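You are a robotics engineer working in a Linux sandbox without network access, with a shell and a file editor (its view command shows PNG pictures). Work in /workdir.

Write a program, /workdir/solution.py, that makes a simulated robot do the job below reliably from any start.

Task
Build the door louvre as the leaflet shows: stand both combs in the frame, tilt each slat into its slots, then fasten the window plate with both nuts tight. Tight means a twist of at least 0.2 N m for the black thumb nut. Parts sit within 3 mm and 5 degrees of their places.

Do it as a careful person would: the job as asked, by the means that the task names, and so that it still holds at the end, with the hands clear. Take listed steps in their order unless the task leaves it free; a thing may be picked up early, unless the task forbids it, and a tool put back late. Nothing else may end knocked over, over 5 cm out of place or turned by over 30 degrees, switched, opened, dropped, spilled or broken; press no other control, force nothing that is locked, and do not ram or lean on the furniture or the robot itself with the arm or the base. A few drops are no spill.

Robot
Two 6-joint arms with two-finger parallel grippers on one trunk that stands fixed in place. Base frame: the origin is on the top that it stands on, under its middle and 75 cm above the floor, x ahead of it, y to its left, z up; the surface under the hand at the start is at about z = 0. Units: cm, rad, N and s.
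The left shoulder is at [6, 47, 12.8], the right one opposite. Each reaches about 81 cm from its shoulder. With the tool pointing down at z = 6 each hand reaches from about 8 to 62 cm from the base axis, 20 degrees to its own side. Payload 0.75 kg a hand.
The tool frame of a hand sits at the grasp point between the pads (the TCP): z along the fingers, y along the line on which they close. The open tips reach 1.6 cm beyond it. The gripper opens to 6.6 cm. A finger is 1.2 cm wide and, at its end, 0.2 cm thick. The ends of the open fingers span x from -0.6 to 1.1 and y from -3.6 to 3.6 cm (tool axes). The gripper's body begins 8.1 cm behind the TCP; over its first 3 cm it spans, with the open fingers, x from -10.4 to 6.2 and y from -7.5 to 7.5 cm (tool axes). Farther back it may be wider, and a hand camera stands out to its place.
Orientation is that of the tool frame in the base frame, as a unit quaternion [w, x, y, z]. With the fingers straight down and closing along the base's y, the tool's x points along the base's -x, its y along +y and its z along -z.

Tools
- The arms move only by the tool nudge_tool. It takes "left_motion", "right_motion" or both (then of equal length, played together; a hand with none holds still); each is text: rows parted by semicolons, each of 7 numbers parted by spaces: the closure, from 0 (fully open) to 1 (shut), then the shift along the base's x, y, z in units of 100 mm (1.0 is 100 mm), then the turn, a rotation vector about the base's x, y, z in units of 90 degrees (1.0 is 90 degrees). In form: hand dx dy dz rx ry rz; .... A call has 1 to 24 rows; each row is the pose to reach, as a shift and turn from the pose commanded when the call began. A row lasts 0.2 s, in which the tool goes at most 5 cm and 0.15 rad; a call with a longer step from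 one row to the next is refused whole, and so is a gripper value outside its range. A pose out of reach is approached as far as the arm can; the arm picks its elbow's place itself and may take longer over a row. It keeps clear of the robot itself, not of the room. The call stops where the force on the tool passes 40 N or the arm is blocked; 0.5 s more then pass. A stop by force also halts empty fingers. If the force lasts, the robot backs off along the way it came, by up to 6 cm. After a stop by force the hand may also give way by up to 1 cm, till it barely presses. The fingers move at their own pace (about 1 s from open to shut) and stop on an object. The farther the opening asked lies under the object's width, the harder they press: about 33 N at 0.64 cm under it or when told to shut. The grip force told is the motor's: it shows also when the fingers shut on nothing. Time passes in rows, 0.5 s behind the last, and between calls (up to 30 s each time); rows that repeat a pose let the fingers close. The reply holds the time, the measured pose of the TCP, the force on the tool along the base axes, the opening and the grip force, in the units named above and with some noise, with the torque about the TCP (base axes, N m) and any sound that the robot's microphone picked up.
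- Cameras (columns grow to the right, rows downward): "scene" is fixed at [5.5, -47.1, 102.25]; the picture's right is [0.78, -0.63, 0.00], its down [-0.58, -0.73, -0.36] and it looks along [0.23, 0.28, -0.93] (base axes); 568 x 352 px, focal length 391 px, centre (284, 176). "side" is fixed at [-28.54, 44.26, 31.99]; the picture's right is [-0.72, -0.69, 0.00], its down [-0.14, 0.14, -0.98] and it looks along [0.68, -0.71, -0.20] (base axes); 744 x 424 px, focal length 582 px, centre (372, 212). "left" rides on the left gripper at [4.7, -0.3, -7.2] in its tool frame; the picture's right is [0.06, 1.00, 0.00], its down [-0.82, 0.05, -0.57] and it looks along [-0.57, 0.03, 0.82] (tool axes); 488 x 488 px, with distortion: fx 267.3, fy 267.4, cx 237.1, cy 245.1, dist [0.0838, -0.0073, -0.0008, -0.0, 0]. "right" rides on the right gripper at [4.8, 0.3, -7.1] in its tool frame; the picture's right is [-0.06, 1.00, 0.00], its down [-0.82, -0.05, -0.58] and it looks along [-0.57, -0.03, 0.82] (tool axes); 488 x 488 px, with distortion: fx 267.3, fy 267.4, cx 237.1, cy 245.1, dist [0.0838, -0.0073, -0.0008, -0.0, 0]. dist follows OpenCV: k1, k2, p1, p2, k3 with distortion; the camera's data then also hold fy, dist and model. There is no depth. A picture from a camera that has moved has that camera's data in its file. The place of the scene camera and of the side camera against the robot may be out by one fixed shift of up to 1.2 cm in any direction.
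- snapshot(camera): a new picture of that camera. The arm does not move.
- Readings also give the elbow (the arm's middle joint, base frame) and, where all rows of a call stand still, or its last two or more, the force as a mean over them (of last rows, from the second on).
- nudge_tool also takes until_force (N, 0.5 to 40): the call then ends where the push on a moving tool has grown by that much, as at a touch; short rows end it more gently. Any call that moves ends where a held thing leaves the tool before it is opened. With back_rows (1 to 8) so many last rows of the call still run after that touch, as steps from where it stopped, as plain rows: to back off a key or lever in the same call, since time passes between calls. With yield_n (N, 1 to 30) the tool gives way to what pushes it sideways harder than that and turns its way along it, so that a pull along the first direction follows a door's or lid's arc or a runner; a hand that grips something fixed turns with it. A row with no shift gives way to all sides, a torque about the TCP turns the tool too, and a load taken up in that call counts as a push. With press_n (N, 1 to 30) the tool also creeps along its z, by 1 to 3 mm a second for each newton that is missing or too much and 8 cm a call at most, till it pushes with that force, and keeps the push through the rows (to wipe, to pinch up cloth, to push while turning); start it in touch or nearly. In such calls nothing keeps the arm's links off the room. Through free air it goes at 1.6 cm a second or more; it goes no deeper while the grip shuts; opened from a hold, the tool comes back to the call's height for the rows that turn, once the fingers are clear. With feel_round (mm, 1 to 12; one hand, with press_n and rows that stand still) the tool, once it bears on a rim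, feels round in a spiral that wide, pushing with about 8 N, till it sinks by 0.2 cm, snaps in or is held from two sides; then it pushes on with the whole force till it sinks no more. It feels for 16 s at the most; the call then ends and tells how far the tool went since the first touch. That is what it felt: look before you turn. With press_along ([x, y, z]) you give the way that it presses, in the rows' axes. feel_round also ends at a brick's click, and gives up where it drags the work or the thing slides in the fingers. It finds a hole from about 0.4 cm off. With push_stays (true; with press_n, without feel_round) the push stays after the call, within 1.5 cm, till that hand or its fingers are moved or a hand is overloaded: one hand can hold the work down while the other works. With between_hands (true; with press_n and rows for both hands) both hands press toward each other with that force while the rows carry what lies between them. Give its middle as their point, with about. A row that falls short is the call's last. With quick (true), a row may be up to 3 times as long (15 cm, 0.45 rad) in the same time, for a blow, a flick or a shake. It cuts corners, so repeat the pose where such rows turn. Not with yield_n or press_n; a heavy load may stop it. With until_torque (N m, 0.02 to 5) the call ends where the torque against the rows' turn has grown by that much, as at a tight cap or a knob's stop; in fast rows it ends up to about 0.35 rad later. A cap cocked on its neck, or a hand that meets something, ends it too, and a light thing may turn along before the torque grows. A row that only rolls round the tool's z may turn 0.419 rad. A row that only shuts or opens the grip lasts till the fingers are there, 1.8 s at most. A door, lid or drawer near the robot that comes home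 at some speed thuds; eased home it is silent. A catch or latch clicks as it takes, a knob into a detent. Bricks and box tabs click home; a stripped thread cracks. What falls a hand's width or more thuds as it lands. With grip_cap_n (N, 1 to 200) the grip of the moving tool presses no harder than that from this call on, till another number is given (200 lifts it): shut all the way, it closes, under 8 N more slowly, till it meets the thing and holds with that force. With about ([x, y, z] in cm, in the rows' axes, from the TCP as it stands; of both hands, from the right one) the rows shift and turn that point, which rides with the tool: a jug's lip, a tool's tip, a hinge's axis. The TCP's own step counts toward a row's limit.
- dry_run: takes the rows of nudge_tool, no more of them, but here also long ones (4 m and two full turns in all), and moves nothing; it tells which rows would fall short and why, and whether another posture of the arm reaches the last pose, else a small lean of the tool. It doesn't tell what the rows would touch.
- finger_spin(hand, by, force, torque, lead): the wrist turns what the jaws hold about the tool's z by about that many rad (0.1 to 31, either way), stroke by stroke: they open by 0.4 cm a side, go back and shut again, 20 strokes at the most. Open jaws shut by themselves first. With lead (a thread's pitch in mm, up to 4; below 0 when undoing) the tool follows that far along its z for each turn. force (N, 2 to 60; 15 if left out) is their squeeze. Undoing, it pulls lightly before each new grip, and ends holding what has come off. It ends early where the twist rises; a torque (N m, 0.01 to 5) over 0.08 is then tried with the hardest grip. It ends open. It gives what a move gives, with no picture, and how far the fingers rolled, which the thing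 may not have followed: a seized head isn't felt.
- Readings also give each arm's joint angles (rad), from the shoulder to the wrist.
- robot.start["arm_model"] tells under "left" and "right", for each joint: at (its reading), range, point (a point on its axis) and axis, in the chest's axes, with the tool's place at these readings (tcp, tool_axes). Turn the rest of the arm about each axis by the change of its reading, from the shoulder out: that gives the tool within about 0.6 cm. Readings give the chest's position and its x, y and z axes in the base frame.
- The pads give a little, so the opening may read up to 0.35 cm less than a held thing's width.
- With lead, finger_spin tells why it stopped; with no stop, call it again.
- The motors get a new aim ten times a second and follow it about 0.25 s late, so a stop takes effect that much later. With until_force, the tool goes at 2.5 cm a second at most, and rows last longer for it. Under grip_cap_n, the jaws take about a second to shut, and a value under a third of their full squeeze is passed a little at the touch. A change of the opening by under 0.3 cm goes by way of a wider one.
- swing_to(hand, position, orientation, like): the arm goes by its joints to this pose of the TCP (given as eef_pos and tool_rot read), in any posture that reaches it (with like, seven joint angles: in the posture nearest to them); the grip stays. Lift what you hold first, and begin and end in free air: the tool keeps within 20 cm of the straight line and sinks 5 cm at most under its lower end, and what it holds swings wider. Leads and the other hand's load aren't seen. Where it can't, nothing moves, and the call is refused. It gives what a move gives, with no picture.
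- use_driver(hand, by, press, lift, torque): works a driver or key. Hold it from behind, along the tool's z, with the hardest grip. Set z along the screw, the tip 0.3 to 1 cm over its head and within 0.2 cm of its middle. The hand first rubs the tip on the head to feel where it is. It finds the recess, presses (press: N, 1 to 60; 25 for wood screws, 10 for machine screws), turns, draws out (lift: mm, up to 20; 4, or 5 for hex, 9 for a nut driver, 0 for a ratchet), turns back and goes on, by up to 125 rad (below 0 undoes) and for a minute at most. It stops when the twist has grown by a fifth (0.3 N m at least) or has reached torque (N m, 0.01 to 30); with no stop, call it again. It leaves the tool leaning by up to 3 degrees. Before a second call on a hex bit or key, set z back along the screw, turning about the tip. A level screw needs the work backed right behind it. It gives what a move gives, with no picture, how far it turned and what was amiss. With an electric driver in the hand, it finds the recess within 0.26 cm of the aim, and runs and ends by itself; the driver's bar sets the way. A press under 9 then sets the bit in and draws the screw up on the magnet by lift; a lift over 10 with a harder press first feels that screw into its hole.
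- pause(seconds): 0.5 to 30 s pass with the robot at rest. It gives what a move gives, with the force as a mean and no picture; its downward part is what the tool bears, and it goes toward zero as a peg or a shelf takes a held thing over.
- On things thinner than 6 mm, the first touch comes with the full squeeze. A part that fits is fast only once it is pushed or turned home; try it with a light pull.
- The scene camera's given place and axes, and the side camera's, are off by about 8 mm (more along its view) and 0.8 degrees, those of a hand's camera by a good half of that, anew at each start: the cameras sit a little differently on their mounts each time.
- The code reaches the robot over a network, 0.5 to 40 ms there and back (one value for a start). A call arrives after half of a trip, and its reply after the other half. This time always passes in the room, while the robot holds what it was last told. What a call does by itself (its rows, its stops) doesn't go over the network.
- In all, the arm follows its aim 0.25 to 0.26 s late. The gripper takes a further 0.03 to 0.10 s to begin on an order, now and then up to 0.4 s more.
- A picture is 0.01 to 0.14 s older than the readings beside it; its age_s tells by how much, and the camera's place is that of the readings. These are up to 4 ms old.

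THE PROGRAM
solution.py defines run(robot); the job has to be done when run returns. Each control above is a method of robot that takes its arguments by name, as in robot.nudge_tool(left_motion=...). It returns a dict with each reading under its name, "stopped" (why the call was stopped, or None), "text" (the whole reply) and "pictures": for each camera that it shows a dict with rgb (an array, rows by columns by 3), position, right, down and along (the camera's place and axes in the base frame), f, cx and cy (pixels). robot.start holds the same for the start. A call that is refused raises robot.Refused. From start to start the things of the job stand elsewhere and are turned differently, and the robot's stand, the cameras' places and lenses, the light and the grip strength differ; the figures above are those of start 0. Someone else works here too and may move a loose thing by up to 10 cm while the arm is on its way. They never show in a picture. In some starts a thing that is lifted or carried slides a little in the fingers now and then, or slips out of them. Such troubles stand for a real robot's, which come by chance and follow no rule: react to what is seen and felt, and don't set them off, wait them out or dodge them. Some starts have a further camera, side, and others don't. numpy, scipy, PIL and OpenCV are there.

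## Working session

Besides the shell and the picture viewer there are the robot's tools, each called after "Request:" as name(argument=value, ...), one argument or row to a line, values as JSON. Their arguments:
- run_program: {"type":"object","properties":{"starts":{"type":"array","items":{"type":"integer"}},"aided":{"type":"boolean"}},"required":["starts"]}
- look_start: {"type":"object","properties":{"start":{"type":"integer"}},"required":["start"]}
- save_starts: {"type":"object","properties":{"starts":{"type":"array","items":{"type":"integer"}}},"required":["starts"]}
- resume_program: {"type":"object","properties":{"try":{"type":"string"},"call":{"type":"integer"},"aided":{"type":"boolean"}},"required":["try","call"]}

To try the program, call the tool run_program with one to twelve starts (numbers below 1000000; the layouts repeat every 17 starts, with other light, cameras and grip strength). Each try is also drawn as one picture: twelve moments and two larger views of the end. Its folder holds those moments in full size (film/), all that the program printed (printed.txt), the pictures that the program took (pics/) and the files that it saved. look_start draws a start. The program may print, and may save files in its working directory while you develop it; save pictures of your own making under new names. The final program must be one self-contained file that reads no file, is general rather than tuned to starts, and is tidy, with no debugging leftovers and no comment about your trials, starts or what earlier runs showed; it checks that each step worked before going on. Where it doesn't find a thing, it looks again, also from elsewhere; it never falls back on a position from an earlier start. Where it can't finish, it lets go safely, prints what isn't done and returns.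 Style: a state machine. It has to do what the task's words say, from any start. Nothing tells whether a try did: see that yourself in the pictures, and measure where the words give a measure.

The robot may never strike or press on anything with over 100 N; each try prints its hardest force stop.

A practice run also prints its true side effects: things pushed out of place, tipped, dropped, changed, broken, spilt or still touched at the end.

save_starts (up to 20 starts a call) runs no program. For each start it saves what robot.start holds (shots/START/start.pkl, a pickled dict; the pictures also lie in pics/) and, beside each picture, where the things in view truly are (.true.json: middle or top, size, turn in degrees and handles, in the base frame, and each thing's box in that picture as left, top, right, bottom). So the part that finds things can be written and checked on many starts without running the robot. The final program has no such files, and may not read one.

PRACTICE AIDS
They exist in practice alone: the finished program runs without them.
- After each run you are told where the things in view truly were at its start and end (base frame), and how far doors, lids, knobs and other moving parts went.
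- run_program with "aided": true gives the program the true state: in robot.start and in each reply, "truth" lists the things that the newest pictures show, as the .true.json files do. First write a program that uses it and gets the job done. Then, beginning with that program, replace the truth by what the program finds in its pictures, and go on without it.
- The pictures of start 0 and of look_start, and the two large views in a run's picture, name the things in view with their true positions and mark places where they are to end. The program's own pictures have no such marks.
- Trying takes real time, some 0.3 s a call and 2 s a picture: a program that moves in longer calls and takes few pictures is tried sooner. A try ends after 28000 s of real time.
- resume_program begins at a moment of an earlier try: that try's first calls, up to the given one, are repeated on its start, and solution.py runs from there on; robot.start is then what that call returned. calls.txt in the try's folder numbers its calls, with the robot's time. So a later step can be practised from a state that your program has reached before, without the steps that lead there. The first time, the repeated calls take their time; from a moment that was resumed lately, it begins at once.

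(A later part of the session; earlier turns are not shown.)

```bash
cd /workdir; cat src/30_arm.py
```

```text
# ---------------------------------------------------------------------------------------------
# The arms
# ---------------------------------------------------------------------------------------------

class Trouble(Exception):
    """A step did not work. The message says how; the remedy is the state to go on with, if there is a special one."""

    def __init__(self, message, remedy=None):
        super().__init__(message)
        self.remedy = remedy


class Linkage:
    """An arm as its readings describe it. Joints: waist, shoulder, elbow, forearm, wrist, roll."""

    AXES = (EZ, EY, EY, EZ, EY, EZ)
    USED = [0, 1, 3, 4, 5, 6]

    def __init__(self, start, side):
        model = start["arm_model"][side]
        at, point, self.range = (np.array(model[key])[self.USED] for key in ("at", "point", "range"))
        way = np.sign(model["axis"][0][2])
        self.sense = np.array([way, 1, 1, way, 1, way])
        self.shoulder = point[1] + EZ * start["chest position"][2]
        self.upper = (point[2] - point[1]) @ (turn(EZ * way * at[0]) @ turn(EY * at[1]))[:3, :3]
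        self.fore = np.linalg.norm(point[4] - point[2])
        self.hand = np.linalg.norm(model["tcp"] - point[4])
        self.links = [shift(*self.shoulder), shift(), shift(*self.upper), shift(z=self.fore), shift(), shift()]

    def frames(self, joints):
        frames, pose = [], np.eye(4)
        for link, axis, angle in zip(self.links, self.AXES, joints):
            pose = pose @ link @ turn(axis * angle)
            frames.append(pose)
        return frames + [pose @ shift(z=self.hand)]

    def forward(self, joints):
        return self.frames(joints)[-1]

    def backward(self, pose):
        x, y, z = pose[:3, 3] - self.hand * pose[:3, 2] - self.shoulder
        upper, tilt = np.linalg.norm(self.upper), np.arctan2(self.upper[0], self.upper[2])
        bend = np.arccos(np.clip((x * x + y * y + z * z - upper ** 2 - self.fore ** 2)
                                 / (2 * upper * self.fore), -1, 1))
        line = np.arctan2(np.hypot(x, y), z) - np.arctan2(self.fore * np.sin(bend), upper + self.fore * np.cos(bend))
        waist = np.arctan2(y, x)
        wrist = (turn(EZ * waist) @ turn(EY * (line + bend))).T @ pose
        return np.array([waist, line - tilt, bend + tilt, np.arctan2(wrist[1, 2], wrist[0, 2]),
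                         np.arccos(np.clip(wrist[2, 2], -1, 1)), np.arctan2(wrist[2, 1], -wrist[2, 0])])

    def margin(self, joints):
        """How far the joints are from their stops, a stretched elbow and a straight wrist."""
        low, high = self.range.T
        return min((joints - low).min(), (high - joints).min(), joints[2] - 0.5, joints[4] - 0.3)

    def weights(self, joints):
        """About what the arm's own weight loads each joint with, in N m."""
        frames = self.frames(joints)
        elbow, wrist, tool = (frames[i][:3, 3] for i in (2, 4, 6))
        masses = [(0.8, (self.shoulder + elbow) / 2, 1), (0.7, (elbow + wrist) / 2, 2), (0.9, (wrist + tool) / 2, 5)]
        loads = np.zeros(6)
        for j, (frame, axis) in enumerate(zip(frames, self.AXES)):
            x, y, _ = sum(mass * (place - frame[:3, 3]) for mass, place, last in masses if last >= j)
            loads[j] = 0.098 * (frame[:3, :3] @ axis) @ (-y, x, 0)
        return loads


class Calibration:
    """A Kalman filter for what the readings miss: joint zeros, sag, the arm's place, the camera's mount."""

    ZEROS, SAG, PLACE, MOUNT = slice(0, 6), slice(6, 12), slice(12, 18), slice(18, 24)
    PIVOT = shift(35, -15, 0)

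    def __init__(self, linkage, mount):
        self.linkage, self.nominal_mount = linkage, mount
        self.state = np.zeros(24)
        self.cov = np.diag(np.r_[0.01, 0.012, 0.012, 0.03, 0.03, 0.06, 0, 0.001, 0.003, 0.006, 0.006, 0,
                                 1.6, 1.6, 0.4, 0.01, 0.01, 0.015, 0.4, 0.4, 0.4, 0.007, 0.007, 0.007] ** 2)

    def place(self, state):
        return self.PIVOT @ twist(state[self.PLACE]) @ inv(self.PIVOT)

    def mount(self, state=None):
        return self.nominal_mount @ twist((self.state if state is None else state)[self.MOUNT])

    def tool(self, joints, state=None, loads=None):
        state = self.state if state is None else state
        loads = self.linkage.weights(joints) if loads is None else loads
        return self.place(state) @ self.linkage.forward(joints + state[self.ZEROS] + state[self.SAG] * loads)

    def joints(self, tool):
        true = self.linkage.backward(inv(self.place(self.state)) @ tool)
        return true - self.state[self.ZEROS] - self.state[self.SAG] * self.linkage.weights(true)

    def camera_model(self, joints):
        loads = self.linkage.weights(joints)
        return lambda state: self.tool(joints, state, loads) @ self.mount(state)

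    @staticmethod
    def slopes(model, state):
        into = inv(model(state))
        changes = np.array([into @ model(state + 1e-5 * step) for step in np.eye(len(state))])
        return np.c_[changes[:, :3, 3], changes[:, 2, 1], changes[:, 0, 2], changes[:, 1, 0]].T / 1e-5

    def doubt(self, model):
        """The covariance of the pose that the model gives, in that pose's frame."""
        slopes = self.slopes(model, self.state)
        return slopes @ self.cov @ slopes.T

    def learn(self, model, seen, noise):
        state = self.state
        for _ in range(2):
            slopes = self.slopes(model, state)
            gain = self.cov @ slopes.T @ np.linalg.inv(slopes @ self.cov @ slopes.T + noise)
            state = self.state + gain @ (untwist(inv(model(state)) @ seen) + slopes @ (state - self.state))
        self.state, self.cov = state, self.cov - gain @ slopes @ self.cov


class Friction:
    """A Kalman filter for how far each joint's command has to lead it, moving up or down."""

    def __init__(self):
        self.state = np.r_[np.zeros(7), np.full(4, -0.003), 0, 0.005, 0.012, 0.009, 0.0035, 0.0035, 0.005]
        self.cov = np.diag(np.repeat([0.004, 0.002, 0.002], 6) ** 2)

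    @staticmethod
    def terms(loads, way):
        return np.c_[np.eye(6), np.diag(loads), np.diag(way)]

    def lead(self, loads, way):
        return self.terms(loads, way) @ self.state

    def way(self, loads, lead):
        """Where each joint stands in its dead band, from -1 to 1."""
        return np.clip((lead - self.lead(loads, np.zeros(6))) / np.maximum(self.state[12:], 0.002), -1, 1)

    def learn(self, loads, way, lead, travel, noise):
        self.cov[:6, :6] += np.eye(6) * (0.0007 + 0.002 * min(travel, 1.0)) ** 2
        pushed = np.abs(way) == 1
        terms = self.terms(loads, way)[pushed]
        gain = self.cov @ terms.T @ np.linalg.inv(terms @ self.cov @ terms.T + noise[np.ix_(pushed, pushed)])
        self.state = self.state + gain @ (lead[pushed] - terms @ self.state)
        self.cov = self.cov - gain @ terms @ self.cov


class Arm:
    """One arm. Its poses are true ones, in the kit's world; load is the part that it holds."""

    OPEN = 6.6
    DEAD = np.array([0.001, 0.001, 0.001, 0.003, 0.002, 0.004])

    def __init__(self, start, side):
        self.side, self.linkage, self.friction, self.load = side, Linkage(start, side), Friction(), None
        self.read(start)
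        self.command, self.opening, self.aim, self.adrift = self.told, self.OPEN, self.joints, True
        self.calibration = Calibration(self.linkage, inv(self.told) @ View(start["pictures"][side]).told)

    def read(self, reply):
        w, x, y, z = reply[self.side + "_tool_rot"]
        self.told = shift(*reply[self.side + "_eef_pos"]) @ turn(Rotation.from_quat([x, y, z, w]).as_rotvec())
        self.joints = self.linkage.backward(self.told)
        self.width, self.squeeze = reply[self.side + "_gripper_width"], reply[self.side + "_grasp_force"]
        self.force = np.array(reply[self.side + "_force"])

    @property
    def pose(self):
        return self.calibration.tool(self.joints)

    @property
    def camera(self):
        return self.pose @ self.calibration.mount()

    def margin(self, *poses):
        return min(self.linkage.margin(self.calibration.joints(pose)) for pose in poses)

    def miss(self, pose):
        """How far the fingertips are from where this pose would put them."""
        return carry(self.pose, TIP) - carry(pose, TIP)

    def points(self):
        """Points on the hand and its load, in the tool's frame."""
        load = [carry(self.load.grip, self.load.shape.table[::12, :3])] if self.load else []
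        return np.vstack([hand_points(self.width), *load])

    def path(self):
        return Path(self)

    def lose_command(self):
        """After a stop, or a call that moves the arm by itself, its command is only known roughly."""
        self.command, self.aim, self.adrift = self.told, self.joints, True

    def commands(self, path):
        """The poses to command so that the joints, in spite of their friction, follow the path."""
        way = self.friction.way(self.linkage.weights(self.joints), self.linkage.backward(self.command) - self.joints)
        anchor, pushed, rows = self.joints, np.zeros(6), []
        for joints, opening in path:
            moving = np.abs(joints - anchor) > np.where((joints - anchor) * pushed > 0, 0, self.DEAD)
            way = np.where(moving, np.sign(joints - anchor), way)
            anchor, pushed = np.where(moving, joints, anchor), np.where(moving, way, pushed)
            lead = self.friction.lead(self.linkage.weights(anchor), way)
            rows.append((self.linkage.forward(anchor + lead), opening, pushed, joints))
        return rows

    def learn_friction(self, pushed, travel):
        """The tool's aim scatters in its turn about the TCP, which is no friction and is weighed less."""
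        turns = np.array([self.linkage.backward(self.told @ turn(0.004 * axis)) - self.joints for axis in np.eye(3)])
        lead = self.linkage.backward(self.command) - self.joints
        self.friction.learn(self.linkage.weights(self.joints), pushed, lead, travel,
                            turns.T @ turns + np.eye(6) * 0.0012 ** 2)


class Path(list):
    """An arm's rows of (joints, opening), built up from where it was last aimed."""

    def __init__(self, arm):
        super().__init__()
        self.arm, self.joints, self.opening = arm, arm.aim, arm.opening

    @property
    def end(self):
        return self.arm.calibration.tool(self.joints)

    def add(self, joints):
        self.joints = joints
        self.append((joints, self.opening))
        return self

    def to(self, pose):
        return self.add(self.arm.calibration.joints(pose))

    def swing(self, pose, terrain):
        """Goes there by the joints, easing in and out, and higher where something is in the way."""
        calibration, parts = self.arm.calibration, np.linspace(0, 1, 21)
        poses = [calibration.tool(self.joints + (calibration.joints(pose) - self.joints) * part) for part in parts]
        lack = np.maximum(2.0 - terrain.clearance(np.array([carry(p, self.arm.points()) for p in poses])), 0)
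        lack = np.maximum(lack - lack[0] * (1 - parts) ** 4 - lack[-1] * parts ** 4, 0)[1:-1, None]
        tents = np.minimum(parts / parts[1:-1, None], (1 - parts) / (1 - parts[1:-1, None]))
        poses = [shift(z=rise) @ p for rise, p in zip((lack * np.sin(tents * np.pi / 2)).max(0), poses)]
        steps = np.linalg.norm(np.array([gap(a, b) for a, b in zip(poses, poses[1:])]).reshape(-1, 2, 3), axis=2)
        rows = np.r_[0, np.cumsum((steps / (4.3, 0.138)).max(1) + 1e-6)]
        speeds = np.r_[0.5, np.ones(max(int(np.ceil(rows[-1])) - 1, 0)), 0.5]
        joints = np.array([calibration.joints(p) for p in poses])
        for row in np.cumsum(speeds) / speeds.sum() * rows[-1]:
            self.add(np.array([np.interp(row, rows, angles) for angles in joints.T]))
        return self

    def line(self, pose, step=1.5):
        """Goes there straight, by rows of this length."""
        start = self.end
        six = gap(start, pose)
        count = int(np.ceil(max(np.linalg.norm(six[:3]) / step, np.linalg.norm(six[3:]) / 0.13, 0.01) - 0.005))
        for part in np.arange(1, count + 1) / count:
            self.to(moved(start, six * part))
        return self

    def by(self, vector, step=1.5):
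        return self.line(shift(*vector) @ self.end, step)

    def back(self, distance, step=1.5):
        return self.line(self.end @ shift(z=-distance), step)

    def wait(self, rows=1):
        for _ in range(rows):
            self.add(self.joints)
        return self

    def fingers(self, opening):
        """Sets the opening from the next row on."""
        self.opening = min(opening, self.arm.OPEN)
        return self


class Body:
    """Both arms: plays their paths and keeps track of what was commanded."""

    def __init__(self, robot):
        self.robot = robot
        self.left, self.right = self.arms = [Arm(robot.start, side) for side in ("left", "right")]

    def other(self, arm):
        return self.left if arm is self.right else self.right

    def take(self, reply):
        for arm in self.arms:
            arm.read(reply)
        return reply

    def anchor(self, arm):
        """Gives the arm a known command again."""
        joints = arm.joints + arm.friction.lead(arm.linkage.weights(arm.joints), np.zeros(6))
        command = arm.linkage.forward(joints)
        x, y, z, w = Rotation.from_matrix(command[:3, :3]).as_quat()
        try:
            self.take(self.robot.swing_to(hand=arm.side, position=command[:3, 3].tolist(), orientation=[w, x, y, z],
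                                          like=np.insert(joints * arm.linkage.sense, 2, 0.0).tolist()))
        except self.robot.Refused:
            return
        arm.command, arm.aim, arm.adrift = command, arm.joints, False

    def play(self, *paths, **options):
        """Plays the paths together; gives the joints' last ways, or None if the robot stopped."""
        rows = {path.arm: self.within_limits(path.arm, path.arm.commands(path)) for path in paths if path}
        count = max(map(len, rows.values()), default=0)
        for first in range(0, count, 24):
            chunks = {arm: [mine[min(i, len(mine) - 1)] for i in range(first, min(first + 24, count))]
                      for arm, mine in rows.items()}
            motions = {arm.side + "_motion": ";".join(self.row(arm, *row[:2]) for row in chunk)
                       for arm, chunk in chunks.items()}
            stopped = self.take(self.robot.nudge_tool(**motions, **options))["stopped"]
            for arm, chunk in chunks.items():
                arm.command, arm.opening, _, arm.aim = chunk[-1]
                if stopped:
                    arm.lose_command()
            if stopped:
                return None
        return {arm: mine[-1][2] for arm, mine in rows.items()}

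    def move(self, *paths):
        """Plays paths through free air."""
        for path in paths:
            if path.arm.adrift:
                self.anchor(path.arm)
        before = {arm: arm.joints for arm in self.arms}
        ways = self.play(*self.staggered(*paths) if len(paths) == 2 else paths)
        if ways is None:
            raise Trouble("a move was stopped")
        for arm, pushed in ways.items():
            if np.linalg.norm(arm.miss(arm.calibration.tool(arm.aim))) > 2.0:
                arm.aim = arm.joints
                raise Trouble("the %s hand fell short" % arm.side)
            arm.learn_friction(pushed, np.abs(arm.joints - before[arm]).max())

    def push(self, path, **options):
        """Plays a path that may meet something; gives how far the fingertips are from its end."""
        self.play(path, **options)
        path.arm.aim = path.arm.joints
        return path.arm.miss(path.end)

    def approach(self, path, pose, way, within):
        """Comes to the pose along the way, and once more while the fingertips are not within reach of it."""
        for _ in range(3):
            self.move(path.line(shift(*-way) @ pose).line(pose, 0.5))
            if np.linalg.norm(path.arm.miss(pose)) < within:
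                break
            path = path.arm.path()

    def grip(self, arm, opening, **options):
        """Moves the fingers alone and waits for them."""
        arm.opening = min(opening, arm.OPEN)
        row = self.row(arm, arm.command, arm.opening)
        if self.take(self.robot.nudge_tool(**{arm.side + "_motion": row}, **options))["stopped"]:
            arm.lose_command()
        arm.aim = arm.joints

    def spin(self, arm, angle, **options):
        """Turns a nut with the fingers; tells whether the twist rose to the torque asked for."""
        reply = self.take(self.robot.finger_spin(hand=arm.side, by=angle, lead=PITCH_MM * np.sign(angle), **options))
        arm.lose_command()
        arm.opening = arm.width
        return "torque" in (reply["stopped"] or "")

    @staticmethod
    def staggered(first, second):
        """Lets one of two paths wait as long as it takes for the hands to keep apart."""
        clouds = [[carry(path.arm.calibration.tool(joints), path.arm.points())
                   for joints in [path.arm.aim] + [row[0] for row in path]] for path in (first, second)]
        apart = np.array([[cdist(a, b).min() for b in clouds[1]] for a in clouds[0]])
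        time = np.arange(len(first) + len(second) + 1)

        def merit(delay):
            rows = np.clip(time + min(delay, 0), 0, len(first)), np.clip(time - max(delay, 0), 0, len(second))
            return np.minimum(apart[rows], 5).min() - 0.01 * max(len(first) - min(delay, 0), len(second) + max(delay, 0))

        delay = max(range(-len(second), len(first) + 1), key=merit)
        late = second if delay > 0 else first
        late[:0] = [(late.arm.aim, late.arm.opening)] * abs(delay)
        return first, second

    @staticmethod
    def within_limits(arm, rows):
        """Splits the rows that are longer than the robot takes."""
        out, last = [], arm.command
        for pose, *rest in rows:
            six = gap(last, pose)
            count = int(max(np.linalg.norm(six[:3]) / 4.9, np.linalg.norm(six[3:]) / 0.148)) + 1
            out += [(moved(last, six * (i + 1) / count), *rest) for i in range(count)]
            last = pose
        return out

    @staticmethod
    def row(arm, pose, opening):
        six = gap(arm.command, pose) / np.repeat([10, np.pi / 2], 3)
        return " ".join("%.6f" % value for value in (1 - opening / arm.OPEN, *six))
```

```bash
cd /workdir; cat src/45_search.py src/50_grips.py; cat dev/dbg.py dev/build.py dev/s1.py dev/mont.py
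```

```text
class Finder:
    """Finds a loose part in a hand camera's picture, wherever and however it has come to lie."""

    CELL, LEVELS = 0.2, (0.0, BOARD_TOP, 2.7, BOARD_TOP + WALL_TOP + 0.1)
    NUT_TILTS = [rz(yaw) @ rx(tilt) for tilt in (25, 55, 90, 135) for yaw in range(0, 360, 45)]

    def __init__(self, bench, view, part):
        self.bench, self.view, self.part, self.nut = bench, view, part, part.shape is NUT
        self.logs = np.log(view.soft + 20 * view.light)
        self.terrain = bench.terrain(part, spare=0)
        self.coloured = view.is_blue if part.shape.blue else ~(view.is_green | view.is_blue)
        self.unexplained = 1 - view.blocked
        if self.nut:
            self.coloured = self.coloured & (view.soft.mean(2) < 105 * view.light)
        else:
            for pixel in view.project(view.outline(bench.bodies(view, bench.known(part)))[:, :3]):
                cv2.circle(self.unexplained, np.round(pixel).astype(int).tolist(), 3, 0, -1)

    def dark_spots(self, pixels, shown):
        dark = (self.view.at(self.coloured, pixels) & shown).astype(np.float32)
        inner, outer = (cv2.GaussianBlur(dark, (0, 0), size / self.CELL) for size in (0.7, 1.8))
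        yield shift(), (inner - outer) / 2

    def outlines(self, pixels, shown):
        """Correlates the edges' directions, as doubled angles, with those of the part's upper face."""
        plan = cv2.remap(self.logs, pixels.astype(np.float32), None, cv2.INTER_LINEAR)
        plan = plan - 0.7 * plan.mean(2, keepdims=True)
        slope = (cv2.Sobel(plan, cv2.CV_32F, 1, 0) + 1j * cv2.Sobel(plan, cv2.CV_32F, 0, 1)) ** 2
        field = shown * -slope.sum(2) / (np.abs(slope).sum(2) + 0.1)
        real, imaginary = (cv2.GaussianBlur(half.astype(np.float32), (0, 0), 1.0) for half in (field.real, field.imag))
        face = self.part.shape.table[self.part.shape.table[:, 8] > 0.5]
        for yaw in range(0, 180, 4):
            place, along = (np.exp(1j * yaw * DEG) * (face[:, i] + 1j * face[:, i + 1]) for i in (0, 3))
            kernel = np.zeros((141, 141), complex)
            cells = np.round(np.array([place.imag, place.real]) / self.CELL).astype(int) + 70
            kernel[tuple(cells)] = along ** 2 * (1 + 2 * np.abs(face[:, 4])) / len(face)
            yield rz(yaw), cv2.filter2D(real, -1, kernel.real) + cv2.filter2D(imaginary, -1, kernel.imag)

    def guesses(self, count):
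        """The likeliest places on the levels that a part can lie on, as (level, pose)."""
        view, board, found, best = self.view, self.bench.board.pose, [], []
        span = int(1.4 * self.part.shape.table[:, 0].max() / self.CELL)
        for level in self.LEVELS:
            grid = np.meshgrid(np.arange(-30, 22, self.CELL), np.arange(-52, 52, self.CELL), level + 0.2 + 0.8 * self.nut)
            ground = carry(board, np.stack(grid, -1)[:, :, 0])
            points, heights = carry(inv(view.camera), ground), self.terrain.under(ground)
            pixels = view.project(points)
            borne = cv2.dilate((np.abs(heights - level) < 0.5).astype(np.uint8), np.ones((span, span))) > 0
            borne &= (heights < level + 1.6) & (np.linalg.norm(points, axis=2) < 40)
            borne &= grid[0][:, :, 0] < BOARD_HALF[0] + 6 * self.nut
            shown = view.shows(points) & (view.at(self.unexplained, pixels) > 0)
            for attitude, score in (self.dark_spots if self.nut else self.outlines)(pixels, shown):
                score = (score * borne).astype(np.float32)
                peaks = (score >= cv2.dilate(score, np.ones((11, 11), np.uint8))) & (score > 0.1)
                found += [(value, level, shift(*point - board[:3, 3]) @ board @ attitude)
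                          for value, point in zip(score[peaks], ground[peaks])]
        for _, level, pose in sorted(found, key=lambda guess: -guess[0]):
            if len(best) < count and all(np.linalg.norm(gap(pose, other) * (1, 1, 1, 4, 4, 4)) > 1.1 for _, other in best):
                best.append((level, pose))
        return best

    def trials(self, level, pose):
        """The poses to fit from, each with its covariance and a bonus for lying as things mostly do."""
        if not self.nut:
            for flip in HALF_TURNS if self.part.shape is COMB else HALF_TURNS[:1]:
                yield pose @ flip, spread((0.4, 0.4, 0.03), (0.3, 0.3, 3)), 0.04
                yield pose @ flip, spread((0.5, 0.5, 0.9), (14, 8, 4)), 0.0
            return
        eye = self.view.camera[:3, 3]
        for attitude in [shift(), rx(180)] + self.NUT_TILTS:
            height = level - carry(attitude, NUT.table[:, :3])[:, 2].min()
            place = shift(*eye + (pose[:3, 3] - eye) * (height - eye[2]) / (pose[2, 3] - eye[2])) @ attitude
            if abs(attitude[2, 2]) > 0.99:
                yield place, spread((0.3, 0.3, 0.04), (0.5, 0.5, 0.01)), 0.04 + 0.02 * attitude[2, 2]
            else:
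                yield place, spread(0.2, (12, 12, 0.01)), 0.0

    def stands_out(self, pose):
        """How well a part at this pose has its own colour, and another one round it, from 0 to 1."""
        view, shape = self.view, self.part.shape
        pose = inv(view.camera) @ pose
        pixels = view.project(carry(pose, shape.table[:, :3]))
        low, high = np.clip([pixels.min(0) - 6, pixels.max(0) + 7], 0, view.size).astype(int)
        window = slice(low[1], high[1]), slice(low[0], high[0])
        grid = np.stack(np.meshgrid(np.arange(low[0], high[0]), np.arange(low[1], high[1])), -1)
        rays = view.rays(grid)
        mask = view.hidden(rays * 200, [(shape, pose)]).reshape(grid.shape[:2]).astype(np.uint8)
        near = rays * (pose[:3, 2] @ pose[:3, 3] / (rays @ pose[:3, 2]))[:, None] if not self.nut else rays * pose[2, 3]
        seen = ~view.hidden(near * 0.97, self.bench.bodies(view, self.bench.known(self.part))).reshape(mask.shape)
        seen &= view.blocked[window] == 0
        inside = (cv2.erode(mask, np.ones((3, 3))) > 0) & seen
        band = (cv2.dilate(mask, np.ones((9, 9))) > cv2.dilate(mask, np.ones((5, 5)))) & seen
        if not inside.any() or not band.any():
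            return 0.0
        logs, weight = self.logs[window], inside.astype(np.float32)[..., None]
        own = cv2.GaussianBlur(logs * weight, (0, 0), 3) / (cv2.GaussianBlur(weight, (0, 0), 3)[..., None] + 1e-6)
        change = np.linalg.norm(logs - own - 0.6 * (logs - own).mean(2, keepdims=True), axis=2)
        return (self.coloured[window] & (change < 0.22))[inside].mean() * (change > 0.09)[band].mean()

    def find(self):
        """The poses at which such a part shows, the likeliest first."""
        bench, view, part, found = self.bench, self.view, self.part, []
        for level, guess in self.guesses(6):
            fits = []
            for pose, cov, bonus in self.trials(level, guess):
                fit = bench.measure(view, part, cov, pose, 20)
                if fit.good(0.5, 15):
                    fit = bench.measure(view, part, cov / 4, fit.pose, 0)
                    enough = max(fit.visible.sum(), 0.22 * len(part.shape.table))
                    fits.append((fit.matched.sum() / enough + bonus, fit.pose))
            for share, pose in sorted(fits, key=lambda fit: -fit[0])[:2]:
                if all(np.linalg.norm(gap(pose, other.pose)[:3]) > 1.5 for other in bench.known(part) if other.shape is part.shape):
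                    found.append((share + 0.5 * (self.stands_out(pose) - 1), pose))
        self.merits = sorted(found, key=lambda fit: -fit[0])
        return [pose for merit, pose in self.merits if merit > 0.73]


# ---------------------------------------------------------------------------------------------
# Grips: poses of the tool in a part's frame
# ---------------------------------------------------------------------------------------------

def edge_grip(at, depth=0.0, lean=0.0):
    """From the part's +z side, closing across its y, with the fingertips this far past its middle plane."""
    return shift(at) @ ry(lean) @ shift(z=-depth) @ DOWN @ shift(*-TIP)


def pinch(at, height, lean):
    """From the part's +y side, closing on its faces."""
    return shift(at, height) @ rz(lean) @ axes(-EX, -EZ, -EY) @ shift(*-TIP)


def wheel_grip(depth=0.0, lean=0.0):
    """Across a nut's wheel, whose middle then lies on the tool's axis."""
    return ry(lean) @ shift(z=TIP[2] - depth) @ DOWN


class Blade:
    """How a comb or a slat is handled.

    It is picked by its edges, held on edge by the left hand and pinched by the right one, which
    slides it down its own y into its seat. The grips hold for any of its flips. Entry is how far
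    from the seat it first meets the frame or the combs.
    """

    def __init__(self, thickness, picks, hold, pinched, entry):
        self.thickness, self.picks, self.hold, self.pinched, self.entry = thickness, picks, hold, pinched, entry
        self.held = rx(180) @ edge_grip(hold, 1.0)


BLADES = {COMB: Blade(0.3, (0.05, -2.1, -4.25), 4.35, pinch(0, 0.2, 0), 4.4),
          SLAT: Blade(0.2, (-1.0, -3.0), 3.0, pinch(-1.7, 0.95, 15), 3.7)}
BAR_GRIP = shift(0, np.mean(BAR)) @ edge_grip(-0.4)
FLIPS = {COMB: HALF_TURNS[:2], SLAT: HALF_TURNS, PLATE: HALF_TURNS}
WIDTHS = {COMB: 2 * COMB_HALF[1], SLAT: 2 * SLAT_HALF[1], PLATE: BAR[1] - BAR[0], NUT: 2 * NUT_RADIUS}
DEPTHS = {COMB: 1.0, SLAT: 1.0, PLATE: 0.5, NUT: 0.65}


def pick_grips(shape, side):
    """The grips with which a hand may pick a part up, as (cost, grip with the fingertips at its middle)."""
    leans = (0, 12, -12, 24, -24)
    if shape is NUT:
        return [(abs(lean) / 15 + 3 * (side == "left"), rz(yaw) @ wheel_grip(0, lean))
                for yaw in range(0, 360, 15) for lean in range(-180, 180, 10)]
    if shape is PLATE:
        return [(0, flip @ BAR_GRIP) for flip in FLIPS[shape] if side == "right"]
    if side == "left":
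        return [(abs(lean) / 60, flip @ rx(180) @ edge_grip(BLADES[shape].hold, 0, lean))
                for flip in FLIPS[shape] for lean in leans]
    return [(0.5 + abs(lean) / 60 + 0.1 * rank, flip @ edge_grip(at, 0, lean))
            for flip in FLIPS[shape] for rank, at in enumerate(BLADES[shape].picks) for lean in leans]
import pickle,time,io,base64,traceback,zlib
np.set_printoptions(linewidth=200,suppress=True,precision=2)
D=np.array([1,1,1,57.3,57.3,57.3])
class Spy:
    def __init__(s,robot,n=0): s.r=robot; s.n=n; s.start=robot.start; s.Refused=robot.Refused; s.truth=robot.start.get('truth'); s.clock=0; s.t0=time.time(); s.last=robot.start
    def __getattr__(s,name):
        def call(**kw):
            s.n+=1
            try: r=getattr(s.r,name)(**kw)
            except s.Refused as e: print('  REFUSED',s.n,name,str(e)[:300]); raise
            if r.get('truth'): s.truth=r['truth']
            s.clock=r.get('clock',s.clock); s.last=r
            extra=[l for l in r.get('text','').split('\n') if l and not l.startswith(('clock','left_','right_','chest','left j','right j','stops so')) ]
            if name!='snapshot' and (extra or r.get('stopped')): print('  SAYS',s.n,name,' | '.join(extra)[:600],'| stopped=',str(r.get('stopped'))[:80])
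            return r
        return call
def draw(v,bodies,screens=(),sc=2,text=None):
    im=cv2.resize(np.clip(v.rgb[:,:,::-1],0,255).astype(np.uint8),None,fx=sc,fy=sc,interpolation=cv2.INTER_CUBIC)
    rows=v.outline(bodies,screens) if bodies else []
    if len(rows):
        px,n,_=v.linearise(rows,np.eye(4)); off=v.edge_offsets(px,n,2)
        for p,o,r in zip(px,off,rows):
            c=(0,255,0) if abs(o)<.5+r[6] else (0,0,255)
            cv2.circle(im,tuple(np.round(((p+.5)*sc-.5)*8).astype(int)),7,c,-1,cv2.LINE_AA,3)
    if v.rgb.shape[0]==v.rgb.shape[1]: im=np.ascontiguousarray(im[::-1,::-1])
    if text: cv2.putText(im,text,(5,40),0,.7,(0,255,255),2)
    return im
SHAPES=dict(COMB=COMB,SLAT=SLAT,PLATE=PLATE,NUT=NUT,FRAME=FRAME,BOARD=BOARD)
CLASSES={c.__name__:c for c in list(globals().values()) if isinstance(c,type) and c.__module__==__name__}
def freeze(obj,robot):
    class P(pickle.Pickler):
        def persistent_id(s,o):
            if o is robot: return 'robot'
            if isinstance(o,type) and CLASSES.get(o.__name__) is o: return 'c:'+o.__name__
            if isinstance(o,Shape): return [k for k,v in SHAPES.items() if v is o][0]
    f=io.BytesIO(); P(f,2).dump(obj); return f.getvalue()
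def thaw(data,robot):
    class U(pickle.Unpickler):
        def persistent_load(s,k): return robot if k=='robot' else CLASSES[k[2:]] if k[:2]=='c:' else SHAPES[k]
    return U(io.BytesIO(data)).load()
G={}
def wrap(cls,name):
    def deco(f):
        old=getattr(cls,name); setattr(cls,name,lambda s,*a,**k:f(old,s,*a,**k))
    return deco
def st(tag,a,goal):
    r=G['r']; print('%4d %5.1f %-5s %s'%(r.n,r.clock,tag,a.side[0]),gap(goal@shift(*TIP),a.pose@shift(*TIP))*D,'F',a.force,'w',a.width)
@wrap(Body,'move')
def _(old,s,*paths):
    try: old(s,*paths)
    finally:
        for p in paths: st('move',p.arm,p.end)
@wrap(Body,'push')
def _(old,s,p,**k): r=old(s,p,**k); st('push',p.arm,p.end); return r
@wrap(Body,'grip')
def _(old,s,a,o,**k): g=a.pose; old(s,a,o,**k); st('grip',a,g)
@wrap(Bench,'look')
def _(old,s,a,view=None):
    v=old(s,a,view); f=v.kit; v.n=G['r'].n; print('%4d       look  %s %.2f %d'%(v.n,a.side[0],f.share,f.matched.sum()),f.six*D)
    open('v%03d%s.pkl'%(v.n,a.side[0]),'wb').write(freeze(dict(bench=s,camera=v.camera),G['r'])); return v
@wrap(Bench,'measure')
def _(old,s,v,part,cov,*a,**k):
    f=old(s,v,part,cov,*a,**k)
    if not G.get('quiet'):
        print('           meas    %.2f %d'%(f.share,f.matched.sum()),f.six*D)
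        B=s.bodies(v,s.known(part))+[(part.shape,inv(v.camera)@f.pose)]
        cv2.imwrite('d%03d.jpg'%G['r'].n,draw(v,B,sc=1.5,text='%d %s'%(G['r'].n,G.get('state',''))))
    return f
def traced(name,old):
    def state(s,*a):
        r=G['r']; G['state']=name; print('== %s call %d t %.0f real %.0f steps left %d'%(name,r.n,r.clock,time.time()-r.t0,len(s.steps)))
        open('s%03d.pkl'%r.n,'wb').write(freeze((s,name),r)) if not a else 0
        return old(s,*a)
    state.__name__=name; return state
import re as _re
for _n in STATES: setattr(Job,_n,traced(_n,getattr(Job,_n)))
def begin(robot):
    if RESUME:
        r=G['r']=Spy(robot,RESUME[0]); job,name=thaw(zlib.decompress(base64.b64decode(RESUME[1])),r); return job,getattr(job,name)
    r=G['r']=Spy(robot); job=Job(r); return job,job.locate
@wrap(Finder,'find')
def _(old,s):
    q=G.get('quiet'); G['quiet']=1; r=old(s); G['quiet']=q; K=shift(36.2,-24.5)@inv(s.bench.board.pose)
    print('           find   ',['%.2f %s %d'%(m,np.round(carry(K,P[:3,3]),1),np.degrees(np.arccos(min(1,P[2,2])))) for m,P in s.merits[:4]])
    cv2.imwrite('d%03d.jpg'%G['r'].n,draw(s.view,[(s.part.shape,inv(s.view.camera)@P) for P in r[:1]],sc=1.5,text='%d find'%G['r'].n)); return r
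@wrap(Bench,'follow_frame')
def _(old,s,v):
    a=s.frame.pose; old(s,v); print('           frame          ',gap(a,s.frame.pose)*D,'tot',gap(s.board.pose@FRAME_REST,s.frame.pose)*D); return v
@wrap(Body,'spin')
def _(old,s,a,*k,**o): g=a.pose; r=old(s,a,*k,**o); st('spin',a,g); return r
@wrap(Job,'check')
def _(old,s):
    try: return old(s)
    finally:
        T=[t for t in G['r'].truth or [] if NAMES[s.part.shape].split()[-1] in t['name'] and ('comb' in t['name'])==(s.part.shape is COMB)]
        c=carry(shift(36.2,-24.5)@FRAME_REST,s.steps[0][1][:3,3]); t=min(T,key=lambda t:np.linalg.norm(t['centre']-c),default=None)
        if t: print('   TRUTH',t['name'],t['centre']-c,t['yaw'],t['tilt'],'  seen',None if s.part.pose is None else gap(s.seat,s.part.pose)*D)
Job.check.__name__='check'
def run(robot):
    job,state=begin(robot); job.run(state); print('END',G['r'].n,G['r'].clock,time.time()-G['r'].t0)
import glob,sys,re,base64,zlib
s=''.join(open(f).read() for f in sorted(glob.glob('/workdir/src/*.py')))
args=sys.argv[1:]; res=None
for a in list(args):
    if ':' in a:
        t,n=a.split(':'); args.remove(a)
        res=(int(n),base64.b64encode(zlib.compress(open(glob.glob('/workdir/runs/%s*/s%03d.pkl'%(t,int(n)))[0],'rb').read())).decode())
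if args:
    states=[m for m in re.findall(r'\n    def (\w+)\(self(?:, trouble)?\)',s[s.index('class Job'):]) if re.search(r'self\.%s\b(?!\()'%m,s) and m not in ('seat','blade') or m in ('recover','locate')]
    s+='\n\nSTATES=%r\nRESUME=%r\n'%(states,res)
for f in args: s+='\n\n'+open('/workdir/dev/'+f).read()
open('/workdir/solution.py','w').write(s); compile(s,'s','exec'); print(len(s.splitlines()),'lines')
from lib import *
import json,io
SHAPES=dict(COMB=COMB,SLAT=SLAT,PLATE=PLATE,NUT=NUT,FRAME=FRAME,BOARD=BOARD)
def thaw(f):
    class U(pickle.Unpickler):
        def persistent_load(s,k): return None if k=='robot' else globals()[k[2:]] if k[:2]=='c:' else SHAPES[k]
    return U(open(f,'rb')).load()
def views(run):
    """(bench, view) for each saved look"""
    pics={s:[] for s in 'lr'}
    for f in sorted(glob.glob('/workdir/runs/%s/pics/*_left.json'%run)+glob.glob('/workdir/runs/%s/pics/*_right.json'%run)):
        pics['l' if 'left' in f[-10:] else 'r'].append((f,json.load(open(f))))
    for f in sorted(glob.glob('/workdir/runs/%s/v*.pkl'%run)):
        def get(f=f):
            d=thaw(f); b=d['bench']; arm=b.body.left if f[-5]=='l' else b.body.right
            want=(arm.told@arm.calibration.nominal_mount)
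            g,j=min(pics[f[-5]],key=lambda p:np.linalg.norm(np.array(p[1]['position'])-want[:3,3])+10*np.linalg.norm(np.array(p[1]['along'])-want[:3,2])+10*np.linalg.norm(np.array(p[1]['right'])-want[:3,0]))
            j=dict(j,rgb=cv2.imread(g[:-4]+'png')[:,:,::-1]); v=View(j); v.camera=d['camera']
            for h in b.body.arms: block_fingers(v,inv(h.pose)@v.camera,h.width)
            return b,v
        yield os.path.basename(f)[:-4],get
if __name__=='__main__':
  ims=[]
  for run,names in (('008_start3',('v001r','v005r','v008r','v011r','v013r','v007l')),):
    for name,get in views(run):
        if name not in names: continue
        b,v=get(); K=shift(36.2,-24.5)@inv(b.board.pose); B=[]
        for i in (2,3,5,7,14):
            p=b.parts[i]; old=p.pose; p.pose=None; t=time.time(); F=Finder(b,v,p); r=F.find()
            seen=old is not None and v.shows(carry(inv(v.camera)@old,p.shape.table[:,:3])).mean()
            print(name,i,'%.1fs'%(time.time()-t),'inview %.2f'%seen,['%.2f/%.2f %s %d'%(m,sh,np.round(carry(K,P[:3,3]),1),np.degrees(np.arccos(min(1,P[2,2])))) for m,P,sh in r[:3]], None if old is None else np.round(carry(K,old[:3,3]),1)); p.pose=old
            if r: B.append((p.shape,inv(v.camera)@r[0][1]))
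        ims.append(draw(v,B,sc=1,text=name))
  mont(ims,'/workdir/v/a.png',3)
import sys,pickle,glob,cv2,numpy as np
def mont(ims,out,cols=3):
    h=max(i.shape[0] for i in ims); w=max(i.shape[1] for i in ims)
    ims=[cv2.copyMakeBorder(i,0,h-i.shape[0],0,w-i.shape[1],0) for i in ims]
    while len(ims)%cols: ims.append(ims[0]*0)
    cv2.imwrite(out,np.vstack([np.hstack(ims[i:i+cols]) for i in range(0,len(ims),cols)]))
if __name__=='__main__':
    out=sys.argv[1]; sc=float(sys.argv[2]); cols=int(sys.argv[3]); ims=[]
    for f in sys.argv[4:]:
        if f.endswith('pkl'):
            d=pickle.load(open(f,'rb')); c=d['cam']; im=d['pictures'][c]['rgb'][:,:,::-1]
        else: im=cv2.imread(f); c='right' if ('right' in f or 'left' in f) else ''
        if c in('left','right'): im=im[::-1,::-1]
        im=cv2.resize(np.ascontiguousarray(im),None,fx=sc,fy=sc,interpolation=cv2.INTER_CUBIC)
        cv2.putText(im,f.split('/')[-1][:-4],(5,18),0,.55,(0,0,255),1)
        ims.append(im)
    mont(ims,out,cols)
```

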